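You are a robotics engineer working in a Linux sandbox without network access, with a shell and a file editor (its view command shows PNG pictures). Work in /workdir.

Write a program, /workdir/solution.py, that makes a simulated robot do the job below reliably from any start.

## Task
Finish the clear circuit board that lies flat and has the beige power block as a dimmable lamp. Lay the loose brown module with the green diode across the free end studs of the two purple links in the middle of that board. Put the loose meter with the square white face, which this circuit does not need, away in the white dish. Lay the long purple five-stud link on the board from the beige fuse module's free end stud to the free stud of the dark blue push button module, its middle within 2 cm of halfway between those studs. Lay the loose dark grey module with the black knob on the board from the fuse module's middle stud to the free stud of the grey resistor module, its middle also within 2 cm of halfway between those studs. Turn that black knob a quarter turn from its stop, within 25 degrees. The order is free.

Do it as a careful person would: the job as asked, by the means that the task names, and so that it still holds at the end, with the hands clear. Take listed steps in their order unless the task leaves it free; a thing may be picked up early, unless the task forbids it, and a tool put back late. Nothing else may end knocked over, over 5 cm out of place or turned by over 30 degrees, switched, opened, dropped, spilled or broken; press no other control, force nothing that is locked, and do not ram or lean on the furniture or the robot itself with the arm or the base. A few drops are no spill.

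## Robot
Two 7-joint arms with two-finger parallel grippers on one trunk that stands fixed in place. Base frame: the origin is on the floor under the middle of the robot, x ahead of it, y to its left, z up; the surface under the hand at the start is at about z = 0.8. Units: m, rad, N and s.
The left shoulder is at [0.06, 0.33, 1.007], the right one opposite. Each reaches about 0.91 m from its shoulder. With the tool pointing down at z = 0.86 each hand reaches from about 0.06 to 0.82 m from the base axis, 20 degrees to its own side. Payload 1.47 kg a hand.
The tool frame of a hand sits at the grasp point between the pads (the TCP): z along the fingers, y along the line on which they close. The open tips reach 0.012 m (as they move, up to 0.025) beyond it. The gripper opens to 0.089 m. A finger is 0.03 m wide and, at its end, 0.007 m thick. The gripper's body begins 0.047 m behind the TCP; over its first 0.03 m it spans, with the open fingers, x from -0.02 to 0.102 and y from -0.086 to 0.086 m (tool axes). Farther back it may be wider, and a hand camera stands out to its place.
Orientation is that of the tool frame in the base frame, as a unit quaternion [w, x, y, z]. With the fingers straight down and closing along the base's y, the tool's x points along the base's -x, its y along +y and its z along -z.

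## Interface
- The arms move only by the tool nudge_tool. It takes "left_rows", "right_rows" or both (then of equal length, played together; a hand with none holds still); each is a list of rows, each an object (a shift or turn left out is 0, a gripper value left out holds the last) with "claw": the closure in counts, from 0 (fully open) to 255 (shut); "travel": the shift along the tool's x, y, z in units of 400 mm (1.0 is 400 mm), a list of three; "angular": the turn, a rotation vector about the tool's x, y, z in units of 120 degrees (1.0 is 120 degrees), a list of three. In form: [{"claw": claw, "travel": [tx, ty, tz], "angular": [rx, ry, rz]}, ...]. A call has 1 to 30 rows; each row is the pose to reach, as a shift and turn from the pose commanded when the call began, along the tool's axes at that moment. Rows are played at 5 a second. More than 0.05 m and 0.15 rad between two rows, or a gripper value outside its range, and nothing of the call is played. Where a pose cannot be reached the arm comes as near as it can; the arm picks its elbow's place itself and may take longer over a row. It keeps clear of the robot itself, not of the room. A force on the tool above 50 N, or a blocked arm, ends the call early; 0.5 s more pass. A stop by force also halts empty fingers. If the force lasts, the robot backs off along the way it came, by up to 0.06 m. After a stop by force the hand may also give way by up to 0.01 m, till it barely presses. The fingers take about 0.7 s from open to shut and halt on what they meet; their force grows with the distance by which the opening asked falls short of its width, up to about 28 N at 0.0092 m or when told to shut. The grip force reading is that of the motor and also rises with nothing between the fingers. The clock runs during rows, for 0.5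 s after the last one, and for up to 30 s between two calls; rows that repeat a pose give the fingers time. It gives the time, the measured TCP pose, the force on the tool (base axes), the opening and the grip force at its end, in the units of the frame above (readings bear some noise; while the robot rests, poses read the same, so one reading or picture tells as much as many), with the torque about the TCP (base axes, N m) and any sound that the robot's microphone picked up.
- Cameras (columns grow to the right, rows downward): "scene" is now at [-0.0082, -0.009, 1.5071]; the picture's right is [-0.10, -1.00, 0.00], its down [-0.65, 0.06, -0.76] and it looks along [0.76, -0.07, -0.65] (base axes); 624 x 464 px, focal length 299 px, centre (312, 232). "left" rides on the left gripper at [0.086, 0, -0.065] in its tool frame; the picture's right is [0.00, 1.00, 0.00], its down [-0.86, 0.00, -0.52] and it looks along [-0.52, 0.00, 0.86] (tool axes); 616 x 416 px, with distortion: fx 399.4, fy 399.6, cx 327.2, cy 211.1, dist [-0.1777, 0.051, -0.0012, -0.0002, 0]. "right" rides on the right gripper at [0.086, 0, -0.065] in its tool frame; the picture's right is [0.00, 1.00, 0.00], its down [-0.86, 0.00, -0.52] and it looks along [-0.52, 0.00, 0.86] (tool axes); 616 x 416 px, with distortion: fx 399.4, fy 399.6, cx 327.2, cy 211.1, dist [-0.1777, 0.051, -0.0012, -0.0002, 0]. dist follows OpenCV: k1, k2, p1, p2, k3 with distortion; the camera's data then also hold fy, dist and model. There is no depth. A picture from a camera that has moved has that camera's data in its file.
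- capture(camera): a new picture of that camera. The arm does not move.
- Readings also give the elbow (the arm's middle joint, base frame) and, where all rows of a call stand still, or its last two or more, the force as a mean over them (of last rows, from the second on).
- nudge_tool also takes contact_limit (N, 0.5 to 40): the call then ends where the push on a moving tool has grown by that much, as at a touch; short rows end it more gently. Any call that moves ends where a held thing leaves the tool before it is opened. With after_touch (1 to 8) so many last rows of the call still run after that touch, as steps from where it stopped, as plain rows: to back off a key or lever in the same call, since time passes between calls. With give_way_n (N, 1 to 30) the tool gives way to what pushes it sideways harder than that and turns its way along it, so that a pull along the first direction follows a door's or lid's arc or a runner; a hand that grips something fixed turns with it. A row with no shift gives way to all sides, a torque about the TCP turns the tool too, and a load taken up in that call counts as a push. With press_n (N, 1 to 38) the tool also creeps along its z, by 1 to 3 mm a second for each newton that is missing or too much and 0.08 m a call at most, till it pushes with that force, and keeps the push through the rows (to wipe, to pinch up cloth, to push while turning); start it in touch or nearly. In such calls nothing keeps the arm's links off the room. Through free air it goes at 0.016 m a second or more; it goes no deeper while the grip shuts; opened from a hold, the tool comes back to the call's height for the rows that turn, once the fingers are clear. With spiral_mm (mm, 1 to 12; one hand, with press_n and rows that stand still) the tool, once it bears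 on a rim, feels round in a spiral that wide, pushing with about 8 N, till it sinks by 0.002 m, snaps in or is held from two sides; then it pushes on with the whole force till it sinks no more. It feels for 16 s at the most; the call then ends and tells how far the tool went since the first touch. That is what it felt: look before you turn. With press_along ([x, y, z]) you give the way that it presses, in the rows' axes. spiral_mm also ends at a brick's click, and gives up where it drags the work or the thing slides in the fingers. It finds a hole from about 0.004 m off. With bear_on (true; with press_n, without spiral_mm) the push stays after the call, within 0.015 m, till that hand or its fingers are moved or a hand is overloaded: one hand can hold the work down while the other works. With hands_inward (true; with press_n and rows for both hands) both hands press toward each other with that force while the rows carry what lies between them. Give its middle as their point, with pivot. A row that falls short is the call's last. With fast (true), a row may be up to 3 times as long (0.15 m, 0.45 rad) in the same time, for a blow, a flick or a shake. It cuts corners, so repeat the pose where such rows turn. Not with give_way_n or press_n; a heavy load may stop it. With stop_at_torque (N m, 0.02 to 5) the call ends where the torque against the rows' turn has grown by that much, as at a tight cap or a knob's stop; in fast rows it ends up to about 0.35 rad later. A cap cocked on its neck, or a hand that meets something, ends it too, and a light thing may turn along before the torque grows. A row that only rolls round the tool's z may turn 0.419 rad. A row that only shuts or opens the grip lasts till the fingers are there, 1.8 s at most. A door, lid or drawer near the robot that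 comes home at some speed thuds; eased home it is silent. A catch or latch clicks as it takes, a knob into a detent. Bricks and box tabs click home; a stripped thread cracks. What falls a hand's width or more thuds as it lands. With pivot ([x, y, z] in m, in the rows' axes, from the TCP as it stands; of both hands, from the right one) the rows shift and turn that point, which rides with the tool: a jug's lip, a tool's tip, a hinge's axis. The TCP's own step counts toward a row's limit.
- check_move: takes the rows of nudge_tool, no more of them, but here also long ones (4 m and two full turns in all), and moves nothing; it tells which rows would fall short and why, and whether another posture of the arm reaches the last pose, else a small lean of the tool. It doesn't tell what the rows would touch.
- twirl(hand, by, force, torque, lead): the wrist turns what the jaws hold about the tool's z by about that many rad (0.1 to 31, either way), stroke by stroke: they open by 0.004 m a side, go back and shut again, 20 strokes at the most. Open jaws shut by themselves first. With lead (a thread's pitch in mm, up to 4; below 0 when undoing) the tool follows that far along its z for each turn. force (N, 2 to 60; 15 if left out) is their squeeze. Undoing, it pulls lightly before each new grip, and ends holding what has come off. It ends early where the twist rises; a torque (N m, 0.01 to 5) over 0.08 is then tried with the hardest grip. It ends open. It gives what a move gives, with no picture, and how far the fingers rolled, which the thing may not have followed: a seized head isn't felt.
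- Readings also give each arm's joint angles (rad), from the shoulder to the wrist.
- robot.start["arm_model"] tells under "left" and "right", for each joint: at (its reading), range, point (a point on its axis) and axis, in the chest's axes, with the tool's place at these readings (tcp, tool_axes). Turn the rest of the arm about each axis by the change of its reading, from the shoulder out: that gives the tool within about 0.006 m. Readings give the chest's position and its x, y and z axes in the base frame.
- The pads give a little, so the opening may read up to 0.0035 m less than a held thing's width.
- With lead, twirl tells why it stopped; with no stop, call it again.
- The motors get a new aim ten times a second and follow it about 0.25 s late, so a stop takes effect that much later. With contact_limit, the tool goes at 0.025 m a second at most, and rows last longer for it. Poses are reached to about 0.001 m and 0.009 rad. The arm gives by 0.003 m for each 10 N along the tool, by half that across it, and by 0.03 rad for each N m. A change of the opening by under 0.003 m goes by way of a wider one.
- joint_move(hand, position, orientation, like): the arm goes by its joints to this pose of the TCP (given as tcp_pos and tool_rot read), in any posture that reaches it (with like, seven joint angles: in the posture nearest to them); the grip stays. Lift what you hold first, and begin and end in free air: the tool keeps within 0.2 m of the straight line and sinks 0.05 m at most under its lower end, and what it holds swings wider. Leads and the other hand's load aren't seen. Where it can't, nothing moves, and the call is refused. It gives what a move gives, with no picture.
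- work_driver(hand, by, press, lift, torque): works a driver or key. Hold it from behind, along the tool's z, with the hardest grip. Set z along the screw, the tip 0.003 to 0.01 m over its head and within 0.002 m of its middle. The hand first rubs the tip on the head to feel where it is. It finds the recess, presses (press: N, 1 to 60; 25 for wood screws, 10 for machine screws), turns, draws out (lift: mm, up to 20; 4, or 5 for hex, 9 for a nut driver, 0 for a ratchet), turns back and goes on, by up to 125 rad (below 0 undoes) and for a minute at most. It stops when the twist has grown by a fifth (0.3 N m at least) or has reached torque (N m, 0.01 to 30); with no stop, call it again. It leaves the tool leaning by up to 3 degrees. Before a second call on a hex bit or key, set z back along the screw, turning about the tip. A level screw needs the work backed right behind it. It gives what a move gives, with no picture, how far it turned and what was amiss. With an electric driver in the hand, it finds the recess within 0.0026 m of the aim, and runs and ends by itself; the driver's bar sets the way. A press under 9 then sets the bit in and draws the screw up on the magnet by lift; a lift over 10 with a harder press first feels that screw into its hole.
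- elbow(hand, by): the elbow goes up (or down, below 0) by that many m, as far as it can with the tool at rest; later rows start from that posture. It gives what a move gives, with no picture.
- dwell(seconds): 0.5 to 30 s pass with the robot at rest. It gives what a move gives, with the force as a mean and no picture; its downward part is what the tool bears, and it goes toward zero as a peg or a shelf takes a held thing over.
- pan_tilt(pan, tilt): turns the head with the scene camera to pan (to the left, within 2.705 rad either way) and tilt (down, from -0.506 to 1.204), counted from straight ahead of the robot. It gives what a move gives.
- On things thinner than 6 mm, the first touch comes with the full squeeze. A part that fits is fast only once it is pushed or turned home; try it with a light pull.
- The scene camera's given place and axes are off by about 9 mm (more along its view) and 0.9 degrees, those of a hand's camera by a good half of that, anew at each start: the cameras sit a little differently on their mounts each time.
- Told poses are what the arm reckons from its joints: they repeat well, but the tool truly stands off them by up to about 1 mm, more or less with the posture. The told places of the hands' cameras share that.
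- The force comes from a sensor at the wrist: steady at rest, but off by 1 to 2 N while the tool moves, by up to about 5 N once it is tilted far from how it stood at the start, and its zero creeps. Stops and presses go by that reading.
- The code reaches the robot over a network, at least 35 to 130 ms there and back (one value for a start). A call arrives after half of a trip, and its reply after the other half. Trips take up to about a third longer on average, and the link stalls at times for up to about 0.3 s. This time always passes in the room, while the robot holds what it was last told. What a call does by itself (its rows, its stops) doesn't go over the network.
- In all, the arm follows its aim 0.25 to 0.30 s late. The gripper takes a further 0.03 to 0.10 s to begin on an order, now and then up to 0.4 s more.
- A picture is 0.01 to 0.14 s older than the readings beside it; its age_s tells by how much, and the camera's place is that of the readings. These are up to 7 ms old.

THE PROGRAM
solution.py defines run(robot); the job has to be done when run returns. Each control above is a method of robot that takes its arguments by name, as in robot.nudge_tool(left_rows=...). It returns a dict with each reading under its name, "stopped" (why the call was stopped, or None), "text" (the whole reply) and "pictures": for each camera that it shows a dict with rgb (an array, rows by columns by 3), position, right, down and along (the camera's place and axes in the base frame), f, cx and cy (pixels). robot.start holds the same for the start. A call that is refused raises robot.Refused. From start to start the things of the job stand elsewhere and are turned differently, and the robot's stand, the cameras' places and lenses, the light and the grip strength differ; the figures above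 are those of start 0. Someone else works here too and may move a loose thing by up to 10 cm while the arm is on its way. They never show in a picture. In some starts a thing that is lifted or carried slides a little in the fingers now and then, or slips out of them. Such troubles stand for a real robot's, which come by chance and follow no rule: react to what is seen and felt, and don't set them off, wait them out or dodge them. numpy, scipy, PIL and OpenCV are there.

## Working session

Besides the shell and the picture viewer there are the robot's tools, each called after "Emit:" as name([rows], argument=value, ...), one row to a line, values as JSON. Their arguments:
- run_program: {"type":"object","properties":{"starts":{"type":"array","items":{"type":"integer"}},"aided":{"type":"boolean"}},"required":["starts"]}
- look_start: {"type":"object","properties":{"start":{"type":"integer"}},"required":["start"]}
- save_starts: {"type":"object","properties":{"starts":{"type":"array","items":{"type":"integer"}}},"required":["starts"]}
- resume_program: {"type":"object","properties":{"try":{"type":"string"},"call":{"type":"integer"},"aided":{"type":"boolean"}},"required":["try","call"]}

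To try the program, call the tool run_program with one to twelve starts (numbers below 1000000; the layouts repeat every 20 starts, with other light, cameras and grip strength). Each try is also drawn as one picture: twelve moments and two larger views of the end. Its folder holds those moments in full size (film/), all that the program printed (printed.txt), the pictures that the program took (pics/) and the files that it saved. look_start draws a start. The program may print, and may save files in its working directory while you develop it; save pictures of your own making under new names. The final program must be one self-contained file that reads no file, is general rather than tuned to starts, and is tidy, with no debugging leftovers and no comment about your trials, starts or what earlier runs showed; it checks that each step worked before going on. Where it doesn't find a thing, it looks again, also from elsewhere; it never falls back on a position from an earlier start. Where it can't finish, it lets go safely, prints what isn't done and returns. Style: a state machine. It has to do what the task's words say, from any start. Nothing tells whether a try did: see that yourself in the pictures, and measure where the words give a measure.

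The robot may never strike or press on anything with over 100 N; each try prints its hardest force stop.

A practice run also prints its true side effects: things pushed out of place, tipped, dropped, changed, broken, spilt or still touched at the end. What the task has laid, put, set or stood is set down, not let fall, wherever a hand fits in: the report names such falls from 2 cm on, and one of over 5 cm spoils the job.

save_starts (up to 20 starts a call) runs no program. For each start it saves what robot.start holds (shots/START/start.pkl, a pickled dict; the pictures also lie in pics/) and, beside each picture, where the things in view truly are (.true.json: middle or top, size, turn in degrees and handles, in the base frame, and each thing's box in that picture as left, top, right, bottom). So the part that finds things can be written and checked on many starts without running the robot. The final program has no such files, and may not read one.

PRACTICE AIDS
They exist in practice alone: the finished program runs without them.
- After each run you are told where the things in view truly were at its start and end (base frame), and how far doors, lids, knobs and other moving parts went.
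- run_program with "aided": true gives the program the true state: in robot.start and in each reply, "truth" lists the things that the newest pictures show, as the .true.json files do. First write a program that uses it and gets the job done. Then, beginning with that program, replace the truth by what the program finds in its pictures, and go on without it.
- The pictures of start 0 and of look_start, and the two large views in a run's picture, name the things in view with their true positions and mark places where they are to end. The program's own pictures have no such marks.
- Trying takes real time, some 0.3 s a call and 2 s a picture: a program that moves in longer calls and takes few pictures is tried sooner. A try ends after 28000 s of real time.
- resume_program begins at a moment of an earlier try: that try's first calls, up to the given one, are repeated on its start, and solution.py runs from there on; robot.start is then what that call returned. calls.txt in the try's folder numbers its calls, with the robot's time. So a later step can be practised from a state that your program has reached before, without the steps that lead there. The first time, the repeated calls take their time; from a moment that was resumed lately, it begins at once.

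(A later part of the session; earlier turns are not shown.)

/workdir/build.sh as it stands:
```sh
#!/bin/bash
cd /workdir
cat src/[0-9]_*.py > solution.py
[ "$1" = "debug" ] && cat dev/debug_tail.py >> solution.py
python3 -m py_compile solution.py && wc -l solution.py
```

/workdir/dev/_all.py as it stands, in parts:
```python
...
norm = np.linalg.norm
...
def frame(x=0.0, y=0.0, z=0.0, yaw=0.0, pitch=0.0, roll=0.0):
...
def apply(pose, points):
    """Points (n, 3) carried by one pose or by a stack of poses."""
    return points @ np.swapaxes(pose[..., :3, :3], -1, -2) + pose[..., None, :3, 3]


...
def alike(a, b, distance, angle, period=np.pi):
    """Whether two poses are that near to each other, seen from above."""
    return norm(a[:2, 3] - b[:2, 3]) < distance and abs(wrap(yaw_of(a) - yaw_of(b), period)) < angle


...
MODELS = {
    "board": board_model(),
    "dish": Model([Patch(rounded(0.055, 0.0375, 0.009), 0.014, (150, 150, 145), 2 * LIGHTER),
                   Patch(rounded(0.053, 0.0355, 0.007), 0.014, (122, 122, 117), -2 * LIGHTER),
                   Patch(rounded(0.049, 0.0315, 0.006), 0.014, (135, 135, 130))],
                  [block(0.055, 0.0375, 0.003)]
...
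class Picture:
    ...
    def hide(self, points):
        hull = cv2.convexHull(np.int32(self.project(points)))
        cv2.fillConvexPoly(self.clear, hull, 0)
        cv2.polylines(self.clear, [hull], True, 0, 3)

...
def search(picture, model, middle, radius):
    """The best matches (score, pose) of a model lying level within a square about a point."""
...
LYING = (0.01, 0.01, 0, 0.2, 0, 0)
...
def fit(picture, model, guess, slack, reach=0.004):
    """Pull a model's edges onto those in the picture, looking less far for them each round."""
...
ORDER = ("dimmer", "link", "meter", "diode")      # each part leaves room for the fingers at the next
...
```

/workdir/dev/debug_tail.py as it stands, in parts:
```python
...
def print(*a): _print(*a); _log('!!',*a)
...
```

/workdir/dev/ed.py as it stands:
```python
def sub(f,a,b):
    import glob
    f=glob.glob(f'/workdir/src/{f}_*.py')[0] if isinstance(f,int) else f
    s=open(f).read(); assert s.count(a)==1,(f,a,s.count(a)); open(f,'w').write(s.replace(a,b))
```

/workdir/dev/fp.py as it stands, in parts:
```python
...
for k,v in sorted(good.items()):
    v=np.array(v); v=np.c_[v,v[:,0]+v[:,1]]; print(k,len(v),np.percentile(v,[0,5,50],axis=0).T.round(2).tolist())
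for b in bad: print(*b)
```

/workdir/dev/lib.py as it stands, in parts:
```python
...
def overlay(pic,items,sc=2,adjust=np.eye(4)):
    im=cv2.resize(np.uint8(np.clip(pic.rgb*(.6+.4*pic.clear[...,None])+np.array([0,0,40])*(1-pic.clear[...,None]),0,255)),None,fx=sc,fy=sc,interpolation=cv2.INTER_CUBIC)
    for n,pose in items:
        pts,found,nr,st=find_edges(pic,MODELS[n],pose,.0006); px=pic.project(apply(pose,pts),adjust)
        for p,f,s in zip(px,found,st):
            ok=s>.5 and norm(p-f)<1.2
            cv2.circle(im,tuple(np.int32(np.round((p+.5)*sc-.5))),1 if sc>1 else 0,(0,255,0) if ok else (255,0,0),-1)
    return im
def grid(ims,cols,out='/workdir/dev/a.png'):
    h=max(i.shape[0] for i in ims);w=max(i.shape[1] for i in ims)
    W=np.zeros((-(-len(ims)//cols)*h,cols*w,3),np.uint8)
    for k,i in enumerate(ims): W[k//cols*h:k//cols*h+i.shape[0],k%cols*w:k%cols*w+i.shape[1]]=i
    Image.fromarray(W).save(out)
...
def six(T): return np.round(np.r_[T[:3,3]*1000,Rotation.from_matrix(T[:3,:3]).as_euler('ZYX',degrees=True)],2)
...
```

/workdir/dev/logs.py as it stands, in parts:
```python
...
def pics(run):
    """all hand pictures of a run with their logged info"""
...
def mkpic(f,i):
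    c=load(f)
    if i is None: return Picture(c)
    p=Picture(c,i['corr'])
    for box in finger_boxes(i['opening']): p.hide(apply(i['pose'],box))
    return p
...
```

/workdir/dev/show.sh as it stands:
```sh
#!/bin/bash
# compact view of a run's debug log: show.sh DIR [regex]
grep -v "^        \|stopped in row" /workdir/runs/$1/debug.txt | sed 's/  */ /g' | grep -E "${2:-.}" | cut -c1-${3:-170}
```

```bash
cd /workdir/dev && sed -i 's/v=np.c_\[v,v\[:,0\]+v\[:,1\]\]/v=np.c_[v,v[:,0]+v[:,1]*v[:,2]]/; s/np.percentile(v,\[0,5,50\],axis=0)/np.percentile(v,[0,2,10,50],axis=0)/' fp.py && python3 fp.py 12 | awk 'NR<=8{print;next}{print $0, $4+$5*$6}' | cut -c1-200 | head -90
```

```text
('board', 'table') 1 [[0.48, 0.48, 0.48, 0.48], [0.77, 0.77, 0.77, 0.77], [0.66, 0.66, 0.66, 0.66], [0.99, 0.99, 0.99, 0.99]]
('dimmer', 'table') 195 [[0.64, 0.7, 0.75, 0.82], [0.5, 0.9, 0.92, 0.97], [0.58, 1.0, 1.0, 1.0], [1.14, 1.62, 1.67, 1.78]]
('dimmer', 'up') 61 [[0.5, 0.52, 0.56, 0.62], [0.46, 0.53, 0.89, 0.94], [0.97, 1.0, 1.0, 1.0], [0.99, 1.2, 1.45, 1.53]]
('diode', 'table') 71 [[0.74, 0.74, 0.77, 0.85], [0.84, 0.89, 0.94, 0.98], [0.86, 1.0, 1.0, 1.0], [1.62, 1.64, 1.73, 1.82]]
('diode', 'up') 54 [[0.67, 0.67, 0.71, 0.76], [0.6, 0.61, 0.76, 0.97], [1.0, 1.0, 1.0, 1.0], [1.35, 1.37, 1.52, 1.74]]
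('link', 'table') 177 [[0.71, 0.74, 0.76, 0.82], [0.56, 0.6, 0.64, 0.89], [0.7, 0.71, 0.98, 1.0], [1.26, 1.34, 1.4, 1.62]]
('link', 'up') 90 [[0.58, 0.67, 0.7, 0.76], [0.45, 0.49, 0.66, 0.84], [0.58, 0.73, 1.0, 1.0], [1.04, 1.21, 1.36, 1.58]]
('meter', 'table') 124 [[0.6, 0.63, 0.64, 0.74], [0.71, 0.72, 0.85, 0.96], [1.0, 1.0, 1.0, 1.0], [1.37, 1.47, 1.55, 1.65]]
('meter', 'up') 66 [[0.62, 0.64, 0.68, 0.77], [0.63, 0.71, 0.73, 0.95], [1.0, 1.0, 1.0, 1.0], [1.32, 1.42, 1.48, 1.66]] 0.4352
21_10 487 meter 0.8 0.86 1.0 [-3, 8, 0] 0.0 0 1.66
25_12 441 meter 0.76 0.86 1.0 [1, -6, -2] 1.8 0 1.62
25_12 496 diode 0.67 0.53 1.0 [-12, 2, -23] 5.9 50 1.2
25_12 501 diode 0.65 0.46 1.0 [-7, 3, -15] 1.0 50 1.11
25_12 507 diode 0.65 0.48 1.0 [-8, 3, -18] 4.0 50 1.13
25_12 513 diode 0.65 0.45 1.0 [-9, 3, -20] 5.5 50 1.1
25_12 519 diode 0.65 0.49 1.0 [-8, 3, -19] 5.0 50 1.14
25_17 153 dimmer 0.56 0.76 1.0 [-5, 3, -28] 4.7 32 1.32
25_17 156 dimmer 0.54 0.68 1.0 [-5, 2, -19] 8.4 32 1.22
25_17 171 dimmer 0.55 0.52 1.0 [-8, -5, -25] 6.0 32 1.07
25_17 174 dimmer 0.52 0.46 1.0 [-1, -5, -7] 6.3 32 0.98
25_17 197 dimmer 0.56 0.64 1.0 [-8, 2, -20] 8.7 32 1.2
25_17 509 diode 0.57 0.48 0.68 [-4, 71, 2] 5.7 33 0.8964
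25_17 523 diode 0.6 0.59 0.88 [-2, 9, -9] 3.9 33 1.1192
25_17 601 diode 0.58 0.45 0.74 [-5, 73, -6] 4.3 33 0.913
25_17 674 diode 0.61 0.46 0.69 [5, 79, 11] 2.2 33 0.9274
25_17 740 diode 0.59 0.48 0.72 [-5, 72, 1] 7.1 33 0.9356
25_17 754 diode 0.61 0.59 0.87 [-2, 10, -10] 1.5 33 1.1233
25_17 774 diode 0.63 0.49 1.0 [-2, 73, 2] 3.5 33 1.12
25_17 788 diode 0.61 0.5 1.0 [-8, 27, -5] 7.6 33 1.11
25_17 793 diode 0.62 0.45 1.0 [-8, 0, -8] 4.7 33 1.07
25_17 871 diode 0.58 0.47 0.71 [-5, 72, -1] 5.5 33 0.9137
25_17 960 diode 0.61 0.47 0.69 [3, 77, 5] 0.2 33 0.9343
25_19 645 diode 0.76 0.71 1.0 [-5, 3, -7] 8.4 19 1.47
25_19 648 diode 0.75 0.65 1.0 [-6, 3, -7] 8.3 19 1.4
25_19 661 diode 0.76 0.66 1.0 [-5, 4, -6] 7.5 19 1.42
25_19 677 diode 0.69 0.47 1.0 [-6, 4, -5] 7.9 19 1.16
25_3 340 link 0.62 0.52 0.73 [22, -19, -2] 2.3 1 0.9996
25_3 388 link 0.54 0.57 1.0 [-48, 74, -7] 7.1 51 1.11
25_3 394 link 0.53 0.53 1.0 [-44, 72, 3] 3.3 51 1.06
25_3 399 link 0.54 0.84 0.64 [-43, 127, 4] 1.2 51 1.0776
25_3 403 link 0.52 0.67 0.56 [12, 99, 7] 1.9 51 0.8952
25_3 412 link 0.56 0.48 1.0 [-44, 71, 3] 2.0 51 1.04
25_3 417 link 0.56 0.85 0.64 [-43, 127, 4] 1.0 51 1.104
25_8 93 dimmer 0.51 0.51 1.0 [5, 2, 2] 5.1 8 1.02
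25_8 119 dimmer 0.6 0.78 1.0 [4, 1, -6] 5.4 8 1.38
25_8 381 link 0.82 0.61 1.0 [-5, -2, -6] 3.3 150 1.43
25_8 397 link 0.75 0.52 0.64 [28, 0, 0] 3.0 150 1.0828
25_8 425 link 0.83 0.63 1.0 [-5, -2, -6] 2.7 150 1.46
25_8 669 diode 0.87 1.0 1.0 [-1, -1, -5] 15.2 20 1.87
25_8 702 diode 0.81 0.79 1.0 [1, 4, -7] 7.9 24 1.6
25_8 714 diode 0.8 0.79 1.0 [1, 4, -7] 8.5 24 1.59
25_8 726 diode 0.81 0.8 1.0 [1, 4, -7] 8.1 24 1.61
25_8 738 diode 0.81 0.8 1.0 [0, 4, -7] 8.1 24 1.61
25_9 232 link 0.53 0.56 1.0 [22, 137, -6] 6.3 90 1.09
25_9 238 link 0.52 0.55 1.0 [26, 133, 7] 2.6 90 1.07
25_9 243 link 0.59 0.6 0.72 [27, 164, 5] 0.8 90 1.022
25_9 247 link 0.54 0.8 0.68 [27, 187, 6] 1.0 90 1.084
25_9 249 link 0.57 0.87 0.63 [27, 187, 5] 1.3 90 1.1181
25_9 309 link 0.57 0.55 1.0 [79, 60, -4] 9.6 90 1.12
25_9 354 link 0.57 0.55 1.0 [79, 61, -4] 9.7 90 1.12
25_9 399 link 0.57 0.55 1.0 [80, 60, -3] 9.2 90 1.12
25_9 444 link 0.57 0.55 1.0 [79, 61, -4] 9.3 90 1.12
25_9 599 meter 0.53 0.49 0.57 [46, 166, -2] 2.2 90 0.8093
25_9 674 meter 0.53 0.46 0.63 [45, 170, 4] 0.7 90 0.8198
25_9 766 meter 0.53 0.49 0.58 [45, 169, 2] 2.9 90 0.8142
25_9 860 meter 0.54 0.5 0.61 [45, 170, 3] 1.0 90 0.845
25_9 964 meter 0.55 0.5 0.61 [45, 170, 2] 1.4 90 0.855
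25_9 1062 meter 0.53 0.52 0.59 [44, 177, 11] 4.3 90 0.8368
25_9 1153 meter 0.53 0.52 0.58 [45, 169, 2] 2.9 90 0.8316
25_9 1230 meter 0.53 0.47 0.61 [46, 166, -2] 1.5 90 0.8167
25_9 1328 meter 0.54 0.48 0.61 [45, 169, 2] 3.0 90 0.8328
25_9 1420 meter 0.53 0.49 0.57 [44, 173, 7] 3.8 90 0.8093
25_9 1509 meter 0.54 0.53 0.59 [46, 166, -1] 2.4 90 0.8527
25_9 1562 diode 0.65 0.56 1.0 [-6, 18, -10] 4.1 10 1.21
25_9 1568 diode 0.62 0.48 1.0 [-8, 28, -7] 0.9 10 1.1
25_9 1620 diode 0.64 0.48 1.0 [-8, 26, -5] 1.6 10 1.12
25_9 1636 diode 0.64 0.51 1.0 [-3, 14, -2] 6.3 10 1.15
25_9 1657 diode 0.63 0.65 0.83 [2, -12, -2] 7.2 10 1.1695
25_9 1660 diode 0.64 0.6 0.82 [2, -12, -3] 7.0 10 1.132
25_9 1678 diode 0.58 0.48 1.0 [-59, 92, -10] 4.4 60 1.06
25_9 1702 diode 0.55 0.45 1.0 [-393, -538, -16] 0.0 60 1
```

```bash
cd /workdir/dev && python3 - <<'E'
from ed import sub
sub(5,'''LEAST_SCORE = {"board": 0.35, "dish": 0.68}
''','''LEAST_SCORE = {"board": 0.35, "dish": 0.68}     # of a match with the template; 0.5 for a part
LEAST_MERIT = {"board": 0.7, "dish": 0.68}      # of that plus the share of edges found; 1.22 for a part
''')
sub(5,'''        found = [(score + sighting.support, sighting.pose) for score, sighting in found
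                 if name == "dish" or sighting.support > 0.45 and sighting.visible > 0.55]
        if not found:
            return False
        _, pose = max(found, key=lambda item: item[0])
''','''        merit, pose = max(((score + sighting.support * sighting.visible, sighting.pose) for score, sighting in found),
                          key=lambda item: item[0], default=(0, None))
        if merit < LEAST_MERIT.get(name, 1.22):
            return False
''')
E
cd .. && ./build.sh debug
```

```text
1514 solution.py
```

Emit:
run_program(starts=[40,41,46,51,54,58,59,44])

```text
start 40: the program ran to its end; ended at 300 s after 201 calls; force stops 0; side effects: none; picture: runs/026_start40/film.png
truly, at the start (base frame, m): green diode module middle [0.619, 0.104, 0.805], turned 102.0 degrees; middle diode gap top [0.656, -0.051, 0.818], turned -90.0 degrees; meter module middle [0.742, -0.204, 0.809], turned -90.0 degrees; weighing dish top [0.497, -0.31, 0.802], turned 141.0 degrees; five-stud link middle [0.668, -0.284, 0.805], turned -90.0 degrees; flat circuit board middle [0.698, -0.051, 0.804], turned -90.0 degrees; speed control module middle [0.47, -0.11, 0.806], turned 0.0 degrees; speed knob middle [0.47, -0.11, 0.821], turned to 0.0 degrees (shut 0.0, open 180.0); weighing dish middle [0.497, -0.31, 0.807], turned 141.0 degrees; reed switch module middle [0.601, 0.722, 0.817], turned -90.0 degrees; three-stud link middle [0.657, 0.722, 0.816], turned -90.0 degrees; fuse module middle [0.572, -0.079, 0.809], turned -90.0 degrees; battery block middle [0.629, 0.764, 0.816], turned -90.0 degrees; slide switch middle [0.572, -0.02, 0.825], slid to 0.0 (shut 0.0, open 0.006); slide switch module middle [0.572, -0.023, 0.816], turned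 -90.0 degrees; three-stud link middle [0.629, 0.806, 0.816], turned 0.0 degrees
truly, at the end (base frame, m): green diode module middle [0.657, -0.051, 0.826], turned 0.0 degrees; middle diode gap top [0.656, -0.051, 0.818], turned -90.0 degrees; meter module middle [0.496, -0.309, 0.813], turned -39.0 degrees; weighing dish top [0.497, -0.31, 0.802], turned 141.0 degrees; five-stud link middle [0.628, -0.107, 0.818], turned -180.0 degrees; flat circuit board middle [0.698, -0.051, 0.804], turned -90.0 degrees; speed control module middle [0.601, -0.079, 0.819], turned 0.0 degrees; speed knob middle [0.601, -0.078, 0.834], turned to 89.0 degrees (shut 0.0, open 180.0)
truly, parts that move: speed knob turns from 0 (shut) to 180 (open) degrees: 0 at the start, 0 to 89 on the way, 89 at the end; slide switch slides from 0 (shut) to 6 (open) mm: 0 at the start, 0 to 0 on the way, 0 at the end; push button slides from 0 (shut) to 2 (open) mm: -0 at the start, -0 to -0 on the way, -0 at the end; meter needle turns from 0 (shut) to 95 (open) degrees: 0 at the start, 0 to 0.1 on the way, 0 at the end
All parts are in place and the knob is set.

start 41: the program ran to its end; ended at 322 s after 203 calls; force stops 0; side effects: none; picture: runs/026_start41/film.png
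truly, at the start (base frame, m): green diode module middle [0.51, 0.125, 0.805], turned -107.0 degrees; middle diode gap top [0.556, -0.051, 0.818], turned -90.0 degrees; meter module middle [0.642, -0.204, 0.809], turned -90.0 degrees; weighing dish top [0.416, -0.33, 0.802], turned -171.0 degrees; five-stud link middle [0.595, -0.242, 0.805], turned -90.0 degrees; flat circuit board middle [0.598, -0.051, 0.804], turned -90.0 degrees; speed control module middle [0.37, -0.11, 0.806], turned 0.0 degrees; speed knob middle [0.37, -0.11, 0.821], turned to 0.0 degrees (shut 0.0, open 180.0); weighing dish middle [0.416, -0.33, 0.807], turned -171.0 degrees; fuse module middle [0.472, -0.079, 0.809], turned -90.0 degrees; power plug middle [0.506, 0.03, 0.839], turned -90.0 degrees; slide switch middle [0.472, -0.02, 0.825], slid to 0.0 (shut 0.0, open 0.006); slide switch module middle [0.472, -0.023, 0.816], turned -90.0 degrees; resistor module middle [0.557, -0.079, 0.81], turned 180.0 degrees; clear spacer middle [0.528, -0.051, 0.809], turned -90.0 degrees; power block middle [0.5, 0.019, 0.817], turned -90.0 degrees
truly, at the end (base frame, m): green diode module middle [0.557, -0.051, 0.826], turned 0.0 degrees; middle diode gap top [0.557, -0.051, 0.818], turned -90.0 degrees; meter module middle [0.416, -0.33, 0.813], turned -170.0 degrees; weighing dish top [0.416, -0.33, 0.802], turned -170.0 degrees; five-stud link middle [0.529, -0.107, 0.818], turned 180.0 degrees; flat circuit board middle [0.599, -0.051, 0.804], turned -90.0 degrees; speed control module middle [0.5, -0.079, 0.819], turned -180.0 degrees; speed knob middle [0.5, -0.077, 0.834], turned to 89.8 degrees (shut 0.0, open 180.0); weighing dish middle [0.416, -0.33, 0.807], turned -170.0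 degrees
truly, parts that move: speed knob turns from 0 (shut) to 180 (open) degrees: 0 at the start, 0 to 89.8 on the way, 89.8 at the end; slide switch slides from 0 (shut) to 6 (open) mm: 0 at the start, 0 to 0 on the way, 0 at the end; push button slides from 0 (shut) to 2 (open) mm: -0 at the start, -0 to -0 on the way, -0 at the end; meter needle turns from 0 (shut) to 95 (open) degrees: 0 at the start, 0 to 0.1 on the way, 0.1 at the end
All parts are in place and the knob is set.

start 46: the program ran to its end; ended at 312 s after 214 calls; force stops 0; side effects: none; picture: runs/026_start46/film.png
truly, at the start (base frame, m): green diode module middle [0.667, 0.226, 0.805], turned 103.0 degrees; middle diode gap top [0.707, 0.049, 0.818], turned -90.0 degrees; meter module middle [0.792, -0.104, 0.809], turned -90.0 degrees; weighing dish top [0.579, -0.364, 0.802], turned 48.0 degrees; five-stud link middle [0.72, -0.178, 0.805], turned -90.0 degrees; flat circuit board middle [0.749, 0.049, 0.804], turned -90.0 degrees; speed control module middle [0.52, -0.01, 0.806], turned 0.0 degrees; speed knob middle [0.52, -0.01, 0.821], turned to 0.0 degrees (shut 0.0, open 180.0); slide switch middle [0.623, 0.08, 0.825], slid to 0.0 (shut 0.0, open 0.006); power plug middle [0.657, 0.13, 0.839], turned -90.0 degrees; slide switch module middle [0.623, 0.077, 0.816], turned -90.0 degrees
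truly, at the end (base frame, m): green diode module middle [0.707, 0.049, 0.826], turned 0.0 degrees; middle diode gap top [0.707, 0.049, 0.818], turned -90.0 degrees; meter module middle [0.58, -0.363, 0.813], turned -132.0 degrees; weighing dish top [0.579, -0.364, 0.802], turned 48.0 degrees; five-stud link middle [0.678, -0.006, 0.818], turned 0.0 degrees; flat circuit board middle [0.749, 0.049, 0.804], turned -90.0 degrees; speed control module middle [0.651, 0.021, 0.819], turned 0.0 degrees; speed knob middle [0.651, 0.02, 0.834], turned to 89.2 degrees (shut 0.0, open 180.0)
truly, parts that move: speed knob turns from 0 (shut) to 180 (open) degrees: 0 at the start, 0 to 89.2 on the way, 89.2 at the end; slide switch slides from 0 (shut) to 6 (open) mm: 0 at the start, 0 to 0 on the way, 0 at the end; push button slides from 0 (shut) to 2 (open) mm: -0 at the start, -0 to -0 on the way, -0 at the end; meter needle turns from 0 (shut) to 95 (open) degrees: 0 at the start, 0 to 0.1 on the way, 0.1 at the end; supply switch turns from -12 (shut) to 12 (open) degrees: -12 at the start, -12 to -12 on the way, -12 at the end
All parts are in place and the knob is set.

start 51: the program ran to its end; ended at 315 s after 217 calls; force stops 0; side effects: none; picture: runs/026_start51/film.png
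truly, at the start (base frame, m): green diode module middle [0.663, 0.131, 0.805], turned 64.0 degrees; middle diode gap top [0.706, -0.051, 0.818], turned -90.0 degrees; meter module middle [0.792, -0.204, 0.809], turned -90.0 degrees; weighing dish top [0.412, -0.308, 0.802], turned 173.0 degrees; five-stud link middle [0.742, -0.277, 0.805], turned -90.0 degrees; flat circuit board middle [0.748, -0.051, 0.804], turned -90.0 degrees; speed control module middle [0.52, -0.11, 0.806], turned 0.0 degrees; speed knob middle [0.52, -0.11, 0.821], turned to 0.0 degrees (shut 0.0, open 180.0); weighing dish middle [0.412, -0.308, 0.807], turned 173.0 degrees; reed switch module middle [0.651, 0.722, 0.817], turned -90.0 degrees
truly, at the end (base frame, m): green diode module middle [0.706, -0.051, 0.826], turned 0.0 degrees; middle diode gap top [0.707, -0.051, 0.818], turned -90.0 degrees; meter module middle [0.412, -0.308, 0.813], turned -7.0 degrees; weighing dish top [0.412, -0.308, 0.802], turned 173.0 degrees; five-stud link middle [0.679, -0.107, 0.818], turned 180.0 degrees; flat circuit board middle [0.749, -0.051, 0.804], turned -90.0 degrees; speed control module middle [0.651, -0.079, 0.819], turned 0.0 degrees; speed knob middle [0.651, -0.081, 0.834], turned to 89.7 degrees (shut 0.0, open 180.0); weighing dish middle [0.412, -0.308, 0.807], turned 173.0 degrees
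truly, parts that move: speed knob turns from 0 (shut) to 180 (open) degrees: 0 at the start, 0 to 90 on the way, 89.7 at the end; slide switch slides from 0 (shut) to 6 (open) mm: 0 at the start, 0 to 0 on the way, 0 at the end; push button slides from 0 (shut) to 2 (open) mm: -0 at the start, -0 to -0 on the way, -0 at the end; meter needle turns from 0 (shut) to 95 (open) degrees: 0 at the start, 0 to 0.2 on the way, 0 at the end
CARRY: the meter slipped out of the fingers
All parts are in place and the knob is set.

start 54: the program ran to its end; ended at 301 s after 209 calls; force stops 0; side effects: none; picture: runs/026_start54/film.png
truly, at the start (base frame, m): green diode module middle [0.651, 0.178, 0.805], turned 122.0 degrees; middle diode gap top [0.706, -0.001, 0.818], turned -90.0 degrees; meter module middle [0.792, -0.154, 0.809], turned -90.0 degrees; weighing dish top [0.512, -0.235, 0.802], turned -14.0 degrees; five-stud link middle [0.744, -0.211, 0.805], turned -90.0 degrees; flat circuit board middle [0.748, -0.001, 0.804], turned -90.0 degrees; speed control module middle [0.52, -0.06, 0.806], turned 0.0 degrees; speed knob middle [0.52, -0.06, 0.821], turned to 0.0 degrees (shut 0.0, open 180.0); weighing dish middle [0.512, -0.235, 0.807], turned -14.0 degrees; fuse module middle [0.622, -0.029, 0.809], turned -90.0 degrees; slide switch middle [0.623, 0.03, 0.825], slid to 0.0 (shut 0.0, open 0.006); power plug middle [0.657, 0.08, 0.839], turned -90.0 degrees; slide switch module middle [0.623, 0.027, 0.816], turned -90.0 degrees; power block middle [0.651, 0.069, 0.817], turned -90.0 degrees; supply switch middle [0.356, 0.066, 0.705], turned to -12.0 degrees (shut -12.0, open 12.0)
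truly, at the end (base frame, m): green diode module middle [0.707, -0.001, 0.826], turned 0.0 degrees; middle diode gap top [0.706, -0.001, 0.818], turned -90.0 degrees; meter module middle [0.512, -0.234, 0.813], turned 166.0 degrees; weighing dish top [0.512, -0.235, 0.802], turned -14.0 degrees; five-stud link middle [0.678, -0.057, 0.818], turned 0.0 degrees; flat circuit board middle [0.748, -0.001, 0.804], turned -90.0 degrees; speed control module middle [0.651, -0.029, 0.819], turned 0.0 degrees; speed knob middle [0.651, -0.031, 0.834], turned to 89.8 degrees (shut 0.0, open 180.0)
truly, parts that move: speed knob turns from 0 (shut) to 180 (open) degrees: 0 at the start, 0 to 89.8 on the way, 89.8 at the end; slide switch slides from 0 (shut) to 6 (open) mm: 0 at the start, 0 to 0 on the way, 0 at the end; supply switch turns from -12 (shut) to 12 (open) degrees: -12 at the start, -12 to -12 on the way, -12 at the end; push button slides from 0 (shut) to 2 (open) mm: -0 at the start, -0 to -0 on the way, -0 at the end; meter needle turns from 0 (shut) to 95 (open) degrees: 0 at the start, 0 to 0.1 on the way, 0 at the end
All parts are in place and the knob is set.

start 58: the program ran to its end; ended at 288 s after 205 calls; force stops 0; side effects: none; picture: runs/026_start58/film.png
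truly, at the start (base frame, m): green diode module middle [0.567, 0.121, 0.805], turned 16.0 degrees; middle diode gap top [0.606, -0.051, 0.818], turned -90.0 degrees; meter module middle [0.692, -0.204, 0.809], turned -90.0 degrees; weighing dish top [0.432, -0.464, 0.802], turned 80.0 degrees; five-stud link middle [0.638, -0.271, 0.805], turned -90.0 degrees; flat circuit board middle [0.648, -0.051, 0.804], turned -90.0 degrees; speed control module middle [0.42, -0.11, 0.806], turned 0.0 degrees; speed knob middle [0.42, -0.11, 0.821], turned to 0.0 degrees (shut 0.0, open 180.0); power plug middle [0.557, 0.03, 0.839], turned -90.0 degrees; weighing dish middle [0.432, -0.464, 0.807], turned 80.0 degrees; slide switch middle [0.522, -0.02, 0.825], slid to 0.0 (shut 0.0, open 0.006); slide switch module middle [0.522, -0.023, 0.816], turned -90.0 degrees; power block middle [0.551, 0.019, 0.817], turned -90.0 degrees; three-stud link middle [0.578, -0.023, 0.816], turned -90.0 degrees; fuse module middle [0.522, -0.079, 0.809], turned -90.0 degrees; two-stud link middle [0.592, -0.023, 0.809], turned 0.0 degrees
truly, at the end (base frame, m): green diode module middle [0.607, -0.051, 0.826], turned 0.0 degrees; middle diode gap top [0.606, -0.051, 0.818], turned -90.0 degrees; meter module middle [0.432, -0.463, 0.813], turned -99.0 degrees; weighing dish top [0.432, -0.464, 0.802], turned 80.0 degrees; five-stud link middle [0.578, -0.107, 0.818], turned -180.0 degrees; flat circuit board middle [0.648, -0.051, 0.804], turned -90.0 degrees; speed control module middle [0.55, -0.079, 0.819], turned 0.0 degrees; speed knob middle [0.55, -0.081, 0.834], turned to 88.8 degrees (shut 0.0, open 180.0)
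truly, parts that move: speed knob turns from 0 (shut) to 180 (open) degrees: 0 at the start, 0 to 88.8 on the way, 88.8 at the end; slide switch slides from 0 (shut) to 6 (open) mm: 0 at the start, 0 to 0 on the way, 0 at the end; push button slides from 0 (shut) to 2 (open) mm: -0 at the start, -0 to -0 on the way, -0 at the end; meter needle turns from 0 (shut) to 95 (open) degrees: 0 at the start, 0 to 0.1 on the way, 0 at the end
All parts are in place and the knob is set.

start 59: the program ran to its end; ended at 333 s after 229 calls; force stops 0; side effects: none; picture: runs/026_start59/film.png
truly, at the start (base frame, m): green diode module middle [0.55, 0.2, 0.805], turned 0.0 degrees; middle diode gap top [0.606, -0.001, 0.818], turned -90.0 degrees; meter module middle [0.692, -0.154, 0.809], turned -90.0 degrees; weighing dish top [0.379, -0.224, 0.802], turned 144.0 degrees; five-stud link middle [0.623, -0.175, 0.805], turned -90.0 degrees; flat circuit board middle [0.648, -0.001, 0.804], turned -90.0 degrees; speed control module middle [0.42, -0.06, 0.806], turned 0.0 degrees; speed knob middle [0.42, -0.06, 0.821], turned to 0.0 degrees (shut 0.0, open 180.0); power plug middle [0.557, 0.08, 0.839], turned -90.0 degrees; slide switch middle [0.523, 0.03, 0.825], slid to 0.0 (shut 0.0, open 0.006); slide switch module middle [0.523, 0.027, 0.816], turned -90.0 degrees; power block middle [0.551, 0.069, 0.817], turned -90.0 degrees; fuse module middle [0.522, -0.029, 0.809], turned -90.0 degrees; three-stud link middle [0.579, 0.027, 0.816], turned -90.0 degrees; weighing dish middle [0.379, -0.224, 0.807], turned 144.0 degrees; two-stud link middle [0.593, 0.027, 0.809], turned 0.0 degrees
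truly, at the end (base frame, m): green diode module middle [0.607, -0.001, 0.826], turned 0.0 degrees; middle diode gap top [0.606, -0.001, 0.818], turned -90.0 degrees; meter module middle [0.378, -0.224, 0.813], turned 145.0 degrees; weighing dish top [0.379, -0.224, 0.802], turned 144.0 degrees; five-stud link middle [0.58, -0.057, 0.818], turned 180.0 degrees; flat circuit board middle [0.648, -0.001, 0.804], turned -90.0 degrees; speed control module middle [0.551, -0.029, 0.819], turned 180.0 degrees; speed knob middle [0.551, -0.029, 0.834], turned to 90.1 degrees (shut 0.0, open 180.0); weighing dish middle [0.379, -0.224, 0.807], turned 144.0 degrees
truly, parts that move: speed knob turns from 0 (shut) to 180 (open) degrees: 0 at the start, 0 to 90.1 on the way, 90.1 at the end; slide switch slides from 0 (shut) to 6 (open) mm: 0 at the start, 0 to 0 on the way, 0 at the end; push button slides from 0 (shut) to 2 (open) mm: -0 at the start, -0 to -0 on the way, -0 at the end; meter needle turns from 0 (shut) to 95 (open) degrees: 0 at the start, 0 to 0.1 on the way, 0 at the end
ALIGN: the dish is not under the hand
All parts are in place and the knob is set.

start 44: the program ran to its end; ended at 339 s after 244 calls; force stops 0; side effects: none; picture: runs/026_start44/film.png
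truly, at the start (base frame, m): green diode module middle [0.7, 0.15, 0.805], turned 0.0 degrees; middle diode gap top [0.756, -0.051, 0.818], turned -90.0 degrees; meter module middle [0.842, -0.204, 0.809], turned -90.0 degrees; weighing dish top [0.468, -0.444, 0.802], turned 3.0 degrees; five-stud link middle [0.798, -0.249, 0.805], turned -90.0 degrees; flat circuit board middle [0.798, -0.051, 0.804], turned -90.0 degrees; speed control module middle [0.57, -0.11, 0.806], turned 0.0 degrees; speed knob middle [0.57, -0.11, 0.821], turned to 0.0 degrees (shut 0.0, open 180.0)
truly, at the end (base frame, m): green diode module middle [0.756, -0.051, 0.826], turned -1.0 degrees; middle diode gap top [0.757, -0.05, 0.818], turned -90.0 degrees; meter module middle [0.468, -0.444, 0.813], turned -176.0 degrees; weighing dish top [0.468, -0.444, 0.802], turned 3.0 degrees; five-stud link middle [0.729, -0.106, 0.818], turned -1.0 degrees; flat circuit board middle [0.799, -0.05, 0.804], turned -90.0 degrees; speed control module middle [0.701, -0.077, 0.819], turned 1.0 degrees; speed knob middle [0.701, -0.077, 0.834], turned to 88.6 degrees (shut 0.0, open 180.0)
truly, parts that move: speed knob turns from 0 (shut) to 180 (open) degrees: 0 at the start, 0 to 88.6 on the way, 88.6 at the end; supply switch turns from -12 (shut) to 12 (open) degrees: -12 at the start, -12 to -12 on the way, -12 at the end; slide switch slides from 0 (shut) to 6 (open) mm: 0 at the start, 0 to 0 on the way, 0 at the end; push button slides from 0 (shut) to 2 (open) mm: -0 at the start, -0 to -0 on the way, -0 at the end; meter needle turns from 0 (shut) to 95 (open) degrees: 0 at the start, 0 to 0.1 on the way, 0 at the end
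All parts are in place and the knob is set.
```

View /workdir/runs/026_start59/film.png

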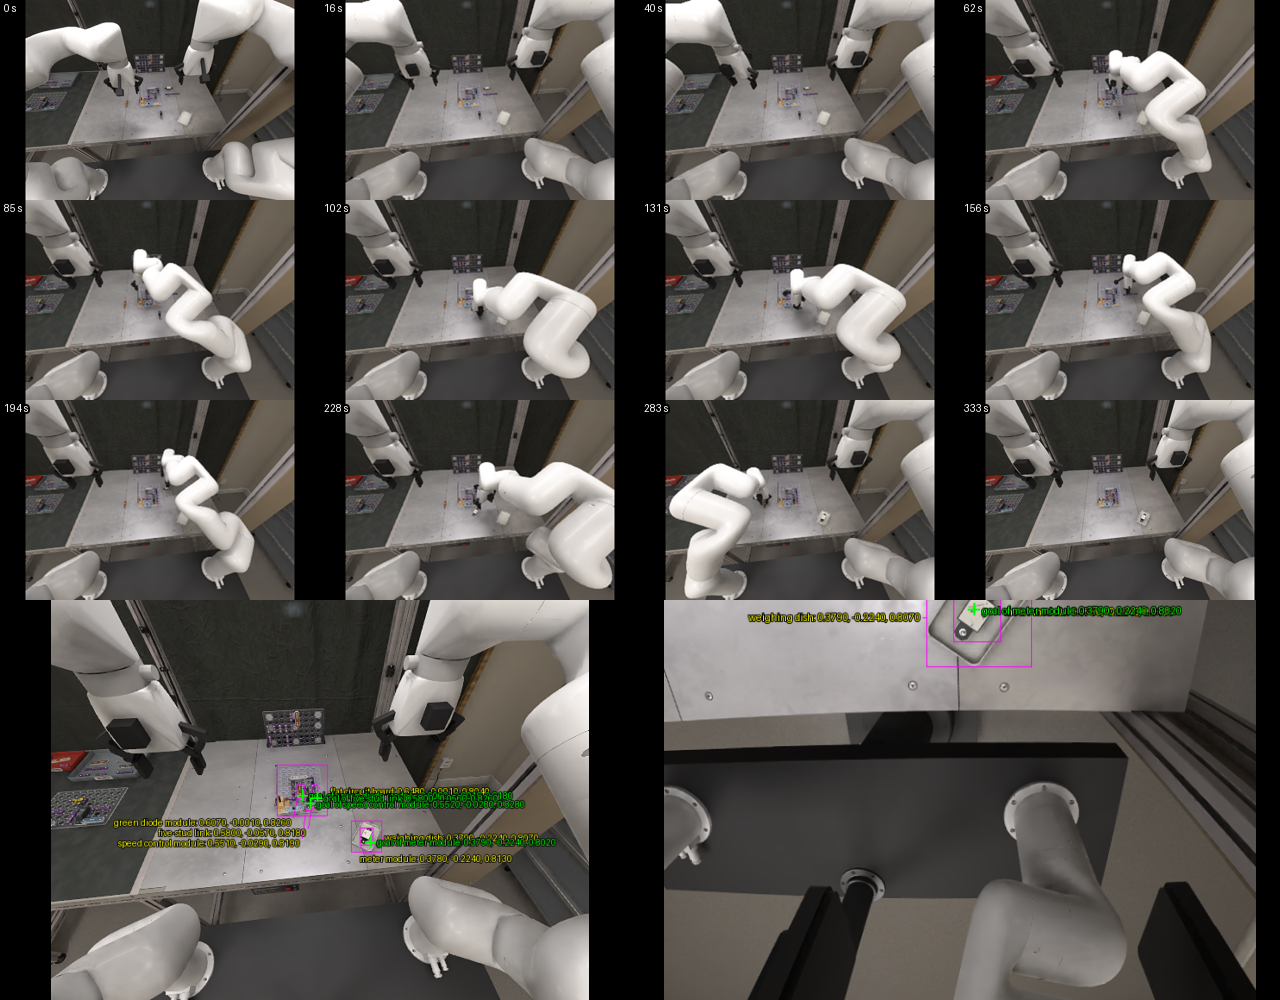

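```bash
cd /workdir/dev && ./show.sh 026_start59 . 150 | sed -n '/approach meter/,/approach diode/p'
```

```text
== approach meter call 118 t=185.6 cpu=36
 [123] locate meter True [ 690.7 -154.5 800. 90.1 0. 0. ] home False 
== grasp meter call 123 t=192.5 cpu=37
 pinched 0.0288 tool err [-0.2 -0. -0.7 -0. -0.4 0.1] [-0.2 -0.4 0.2]
 [129] held meter vs plan [ 0.3 -0. -1. 0.2 0.1 -0.2] w 0.0288 off [113.3 -96.9 26.4 90.3 -0.3 -0.2]
== carry meter call 129 t=201.2 cpu=37
== align meter call 134 t=207.9 cpu=37
 [135] held meter vs plan [ 0.4 -0. -1.3 0.2 -0.1 -0.2] w 0.0288 off [ 0. 0.3 39.8 0.2 -0.3 0.3]
 [135] locate dish False
 [135] follow dish False sup 0.49 [ 377.5 -224.2 800. 144.7 0. 0. ] 
!! ALIGN: the dish is not under the hand
== recover meter call 135 t=207.9 cpu=38
== carry meter call 135 t=207.9 cpu=38
== align meter call 138 t=212.8 cpu=38
 [139] held meter vs plan [ 0.5 0. -1.5 0.1 -0.3 -0.1] w 0.0288 off [ 0.4 -0.9 39.3 0.3 -0. 0.1]
 [141] held meter vs plan [ 0.7 0. -1.4 0.1 -0.3 -0. ] w 0.0288 off [-0.1 1.1 8.5 -0.3 -0.1 0.3]
== set_down meter call 141 t=215.6 cpu=39
 lowered: part z 0.7994 off [-0.1 -0.4 3.4 -0.3 -0.3 -0.3] [0.1 0.1 0.4]
== find meter call 144 t=222.5 cpu=39
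 [147] locate meter True [447.9 -31.8 800. 144.4 0. 0. ] home False 
== find dish call 147 t=226.1 cpu=40
 [151] locate dish True [ 377.4 -223.9 800. 144.7 0. 0. ] home 
== plan meter call 151 t=230.1 cpu=41
 pick right [ 0. 0. 31.7 180. 0. 0. ] 0.043 
== approach meter call 151 t=230.1 cpu=41
 [156] locate meter True [448.2 -32. 800. 144.4 0. 0. ] home False 
== grasp meter call 156 t=235.9 cpu=41
 pinched 0.0291 tool err [ 0.1 -0.3 0. 0. 0.2 -0.3] [ 0.1 -0.2 0.1]
 [162] held meter vs plan [ 0.5 -0.1 -0.8 0.6 -0.8 -0.3] w 0.0291 off [-1. -0.8 39.6 0.4 -0.6 0.1]
== carry meter call 162 t=244.3 cpu=42
== align meter call 165 t=251.1 cpu=42
 [166] held meter vs plan [ 0.9 -0.1 -1.3 0.5 -1. -0.5] w 0.0291 off [-0.4 0.1 39.5 -0.3 -0.3 -0.4]
 [166] follow dish True sup 0.83 [ 377.4 -223.9 800. 144.8 0. 0. ] 
 [168] held meter vs plan [ 1.2 -0.1 -1.2 0.4 -1.1 -0.5] w 0.0291 off [ 0.4 0.2 8.1 0.1 -0.2 -0. ]
 [168] follow dish True sup 0.80 [ 377.9 -224.4 800. 144.5 0. 0. ] 
== set_down meter call 168 t=254.2 cpu=43
 lowered: part z 0.8032 off [-0.1 -0.1 3.7 0.2 -0.2 0. ] [ 0.4 -0.1 0.6]
== find meter call 171 t=261.0 cpu=43
 [175] locate meter True [ 376.7 -223.6 803.5 144.8 0. 0. ] home True 
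== plan diode call 175 t=266.4 cpu=43
 pick left [ 0. 0. 26.8 0. 0. 0. ] 0.035 
== approach diode call 175 t=266.4 cpu=43
```

```bash
cd /workdir/dev && python3 - <<'E'
from logs import *
ims=[]
for n,f,i in pics('26_59'):
    if n in (135,166):
        p=mkpic(f,i); p.hide(apply(i['pose']@i['grip'],MODELS['meter'].corners))
        s=fit(p,MODELS['dish'],i['poses']['dish'],LYING); print(n,s.support,s.visible,six(s.pose),six(i['poses']['dish']))
        for r in (.002,.003):
            q=fit(p,MODELS['dish'],i['poses']['dish'],LYING,r); print('  ',r,q.support,six(q.pose))
        print([(round(a,2),six(b)) for a,b in search(p,MODELS['dish'],i['poses']['dish'][:2,3],.11)])
        ims.append(overlay(p,[('dish',s.pose)],1))
grid(ims,2)
E
```

```text
135 0.4935627508090153 0.6508620689655172 [ 377.03 -224.32  800.    144.66    0.      0.  ] [ 377.46 -224.19  800.    144.65    0.      0.  ]
   0.002 0.4867901634672321 [ 377.03 -224.34  800.    144.67    0.      0.  ]
   0.003 0.49733623045507297 [ 377.03 -224.32  800.    144.64    0.      0.  ]
[(0.62, array([ 378.96, -225.69,  800.  ,  145.  ,    0.  ,    0.  ])), (0.48, array([ 309.96, -294.69,  800.  ,   90.  ,    0.  ,    0.  ])), (0.46, array([ 308.46, -279.69,  800.  ,   90.  ,    0.  ,    0.  ])), (0.44, array([ 476.46, -153.69,  800.  ,   85.  ,    0.  ,    0.  ])), (0.41, array([ 309.96, -264.69,  800.  ,   90.  ,    0.  ,    0.  ]))]
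166 0.8333333333333334 0.646551724137931 [ 377.36 -223.87  800.    144.77    0.      0.  ] [ 377.4  -223.87  800.    144.75    0.      0.  ]
   0.002 0.82 [ 377.34 -223.88  800.    144.77    0.      0.  ]
   0.003 0.82 [ 377.34 -223.87  800.    144.78    0.      0.  ]
[(0.68, array([ 377.4 , -225.37,  800.  ,  145.  ,    0.  ,    0.  ])), (0.54, array([ 483.9 , -160.87,  800.  ,    0.  ,    0.  ,    0.  ])), (0.53, array([ 467.4 , -160.87,  800.  ,    0.  ,    0.  ,    0.  ])), (0.48, array([ 450.9 , -160.87,  800.  ,    0.  ,    0.  ,    0.  ])), (0.44, array([ 485.4 , -142.87,  800.  ,   90.  ,    0.  ,    0.  ]))]
```

View /workdir/dev/a.png

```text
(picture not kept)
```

```bash
cd /workdir/dev && cat > dishstat.py <<'E'
from logs import *
import os
rng=np.random.default_rng(0)
T=[];F=[];TS=[];FS=[]
for d in sorted(glob.glob('/workdir/runs/0*')):
    run=d.split('/')[-1]; k=int(run[:3])
    if k not in (15,16,17,26) or not os.path.exists(d+'/log.pkl'): continue
    for n,f,i in pics(f"{k}_{run.split('start')[1]}"):
        if i and i['state']=='align' and i['load']=='meter' and norm((i['pose']@i['grip'])[:2,3]-i['poses']['dish'][:2,3])<.02:
            p=mkpic(f,i); p.hide(apply(i['pose']@i['grip'],MODELS['meter'].corners)); P=i['poses']['dish']
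            s=fit(p,MODELS['dish'],P,LYING); T.append(s.support)
            m=search(p,MODELS['dish'],P[:2,3],.11)
            TS.append(max([a for a,b in m if alike(b,P,.01,.2)],default=0)); FS.append(max([a for a,b in m if not alike(b,P,.01,.2)],default=0))
            for _ in range(12):
                a=rng.uniform(0,6.3); r=rng.uniform(.015,.1)
                F.append(fit(p,MODELS['dish'],P@frame(r*np.cos(a),r*np.sin(a),0,rng.uniform(-.3,.3)),LYING).support)
print(np.sort(T).round(2)); print(np.percentile(F,[50,90,99,100]).round(2)); print(np.sort(TS).round(2)); print(np.sort(FS).round(2))
E
python3 dishstat.py
```

```text
[0.49 0.51 0.51 0.53 0.54 0.55 0.56 0.56 0.58 0.58 0.59 0.6  0.61 0.61 0.62 0.62 0.63 0.64 0.67 0.7  0.71 0.71 0.72 0.72 0.73 0.73 0.75 0.75 0.75 0.75 0.76 0.76 0.78 0.78 0.78 0.79 0.79 0.8  0.8
 0.81 0.81 0.81 0.83 0.84 0.85 0.86 0.89 0.89 0.91]
[0.1  0.24 0.44 0.59]
[0.   0.51 0.55 0.55 0.56 0.57 0.57 0.57 0.57 0.58 0.58 0.58 0.58 0.59 0.59 0.59 0.6  0.6  0.61 0.61 0.61 0.62 0.62 0.62 0.63 0.63 0.63 0.63 0.63 0.64 0.64 0.65 0.65 0.66 0.66 0.67 0.68 0.68 0.68
 0.68 0.68 0.69 0.69 0.69 0.7  0.7  0.71 0.71 0.72]
[0.39 0.39 0.39 0.4  0.41 0.43 0.43 0.43 0.44 0.45 0.47 0.47 0.47 0.48 0.48 0.48 0.48 0.5  0.51 0.51 0.52 0.52 0.52 0.52 0.53 0.53 0.53 0.53 0.54 0.54 0.54 0.54 0.55 0.55 0.55 0.56 0.57 0.58 0.59
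 0.59 0.59 0.6  0.6  0.6  0.62 0.62 0.64 0.67 0.71]
```

```bash
cd /workdir/dev && grep -h "follow board" ../runs/01[5-7]*/debug.txt ../runs/026*/debug.txt | awk '{print $6}' | sort -n | awk '{a[NR]=$1}END{print NR,a[1],a[2],a[3],a[int(NR*.1)],a[int(NR/2)]}'
python3 - <<'E'
from ed import sub
sub(5,'if sighting.support > 0.5:','if sighting.support > 0.42:')
sub(8,'for name in ("dish", *ORDER):','for name in ("board", "dish", *ORDER):')
E
cat slips.py; cat > verdict.py <<'E'
import sys,glob,re,os
for d in sorted(glob.glob('/workdir/runs/0*')):
    if int(d.split('/')[-1][:3])>=int(sys.argv[1]): print(d.split('/')[-1], os.listdir(d)); break
E
python3 verdict.py 26; cd .. && ./build.sh debug
```

```text
159 0.56 0.60 0.62 0.65 0.76
import glob,re,sys,numpy as np
for d in sorted(glob.glob('/workdir/runs/0*/debug.txt')):
    if int(d.split('/')[3][:3])<int(sys.argv[1]): continue
    out=[];last=None
    for l in open(d):
        if l.startswith('== grasp'): out.append('| '+l.split()[2][:3]); last=np.zeros(6)
        m=re.search(r'held \w+ vs plan \[([^\]]*)\]',l)
        if m:
            v=np.array(m.group(1).split(),float); dv=v-last; last=v
            if np.abs(dv[:3]).max()>2.2 or np.abs(dv[3:]).max()>2.5: out.append(str(np.round(dv).astype(int).tolist()).replace(' ',''))
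        if l.startswith('!!') and 'All parts' not in l and 'left the tool' not in l: out.append('!'+l[3:8]+('-slip' if 'slipped' in l else '-empty' if 'shut to' in l else '-other'))
    print(d.split('/')[3],' '.join(out)[:int(sys.argv[2]) if len(sys.argv)>2 else 220])
026_start40 ['film', 'calls.txt', 'solution.py', 'debug.txt', 'printed.txt', 'pics', 'log.pkl', 'film.png']
1514 solution.py
```

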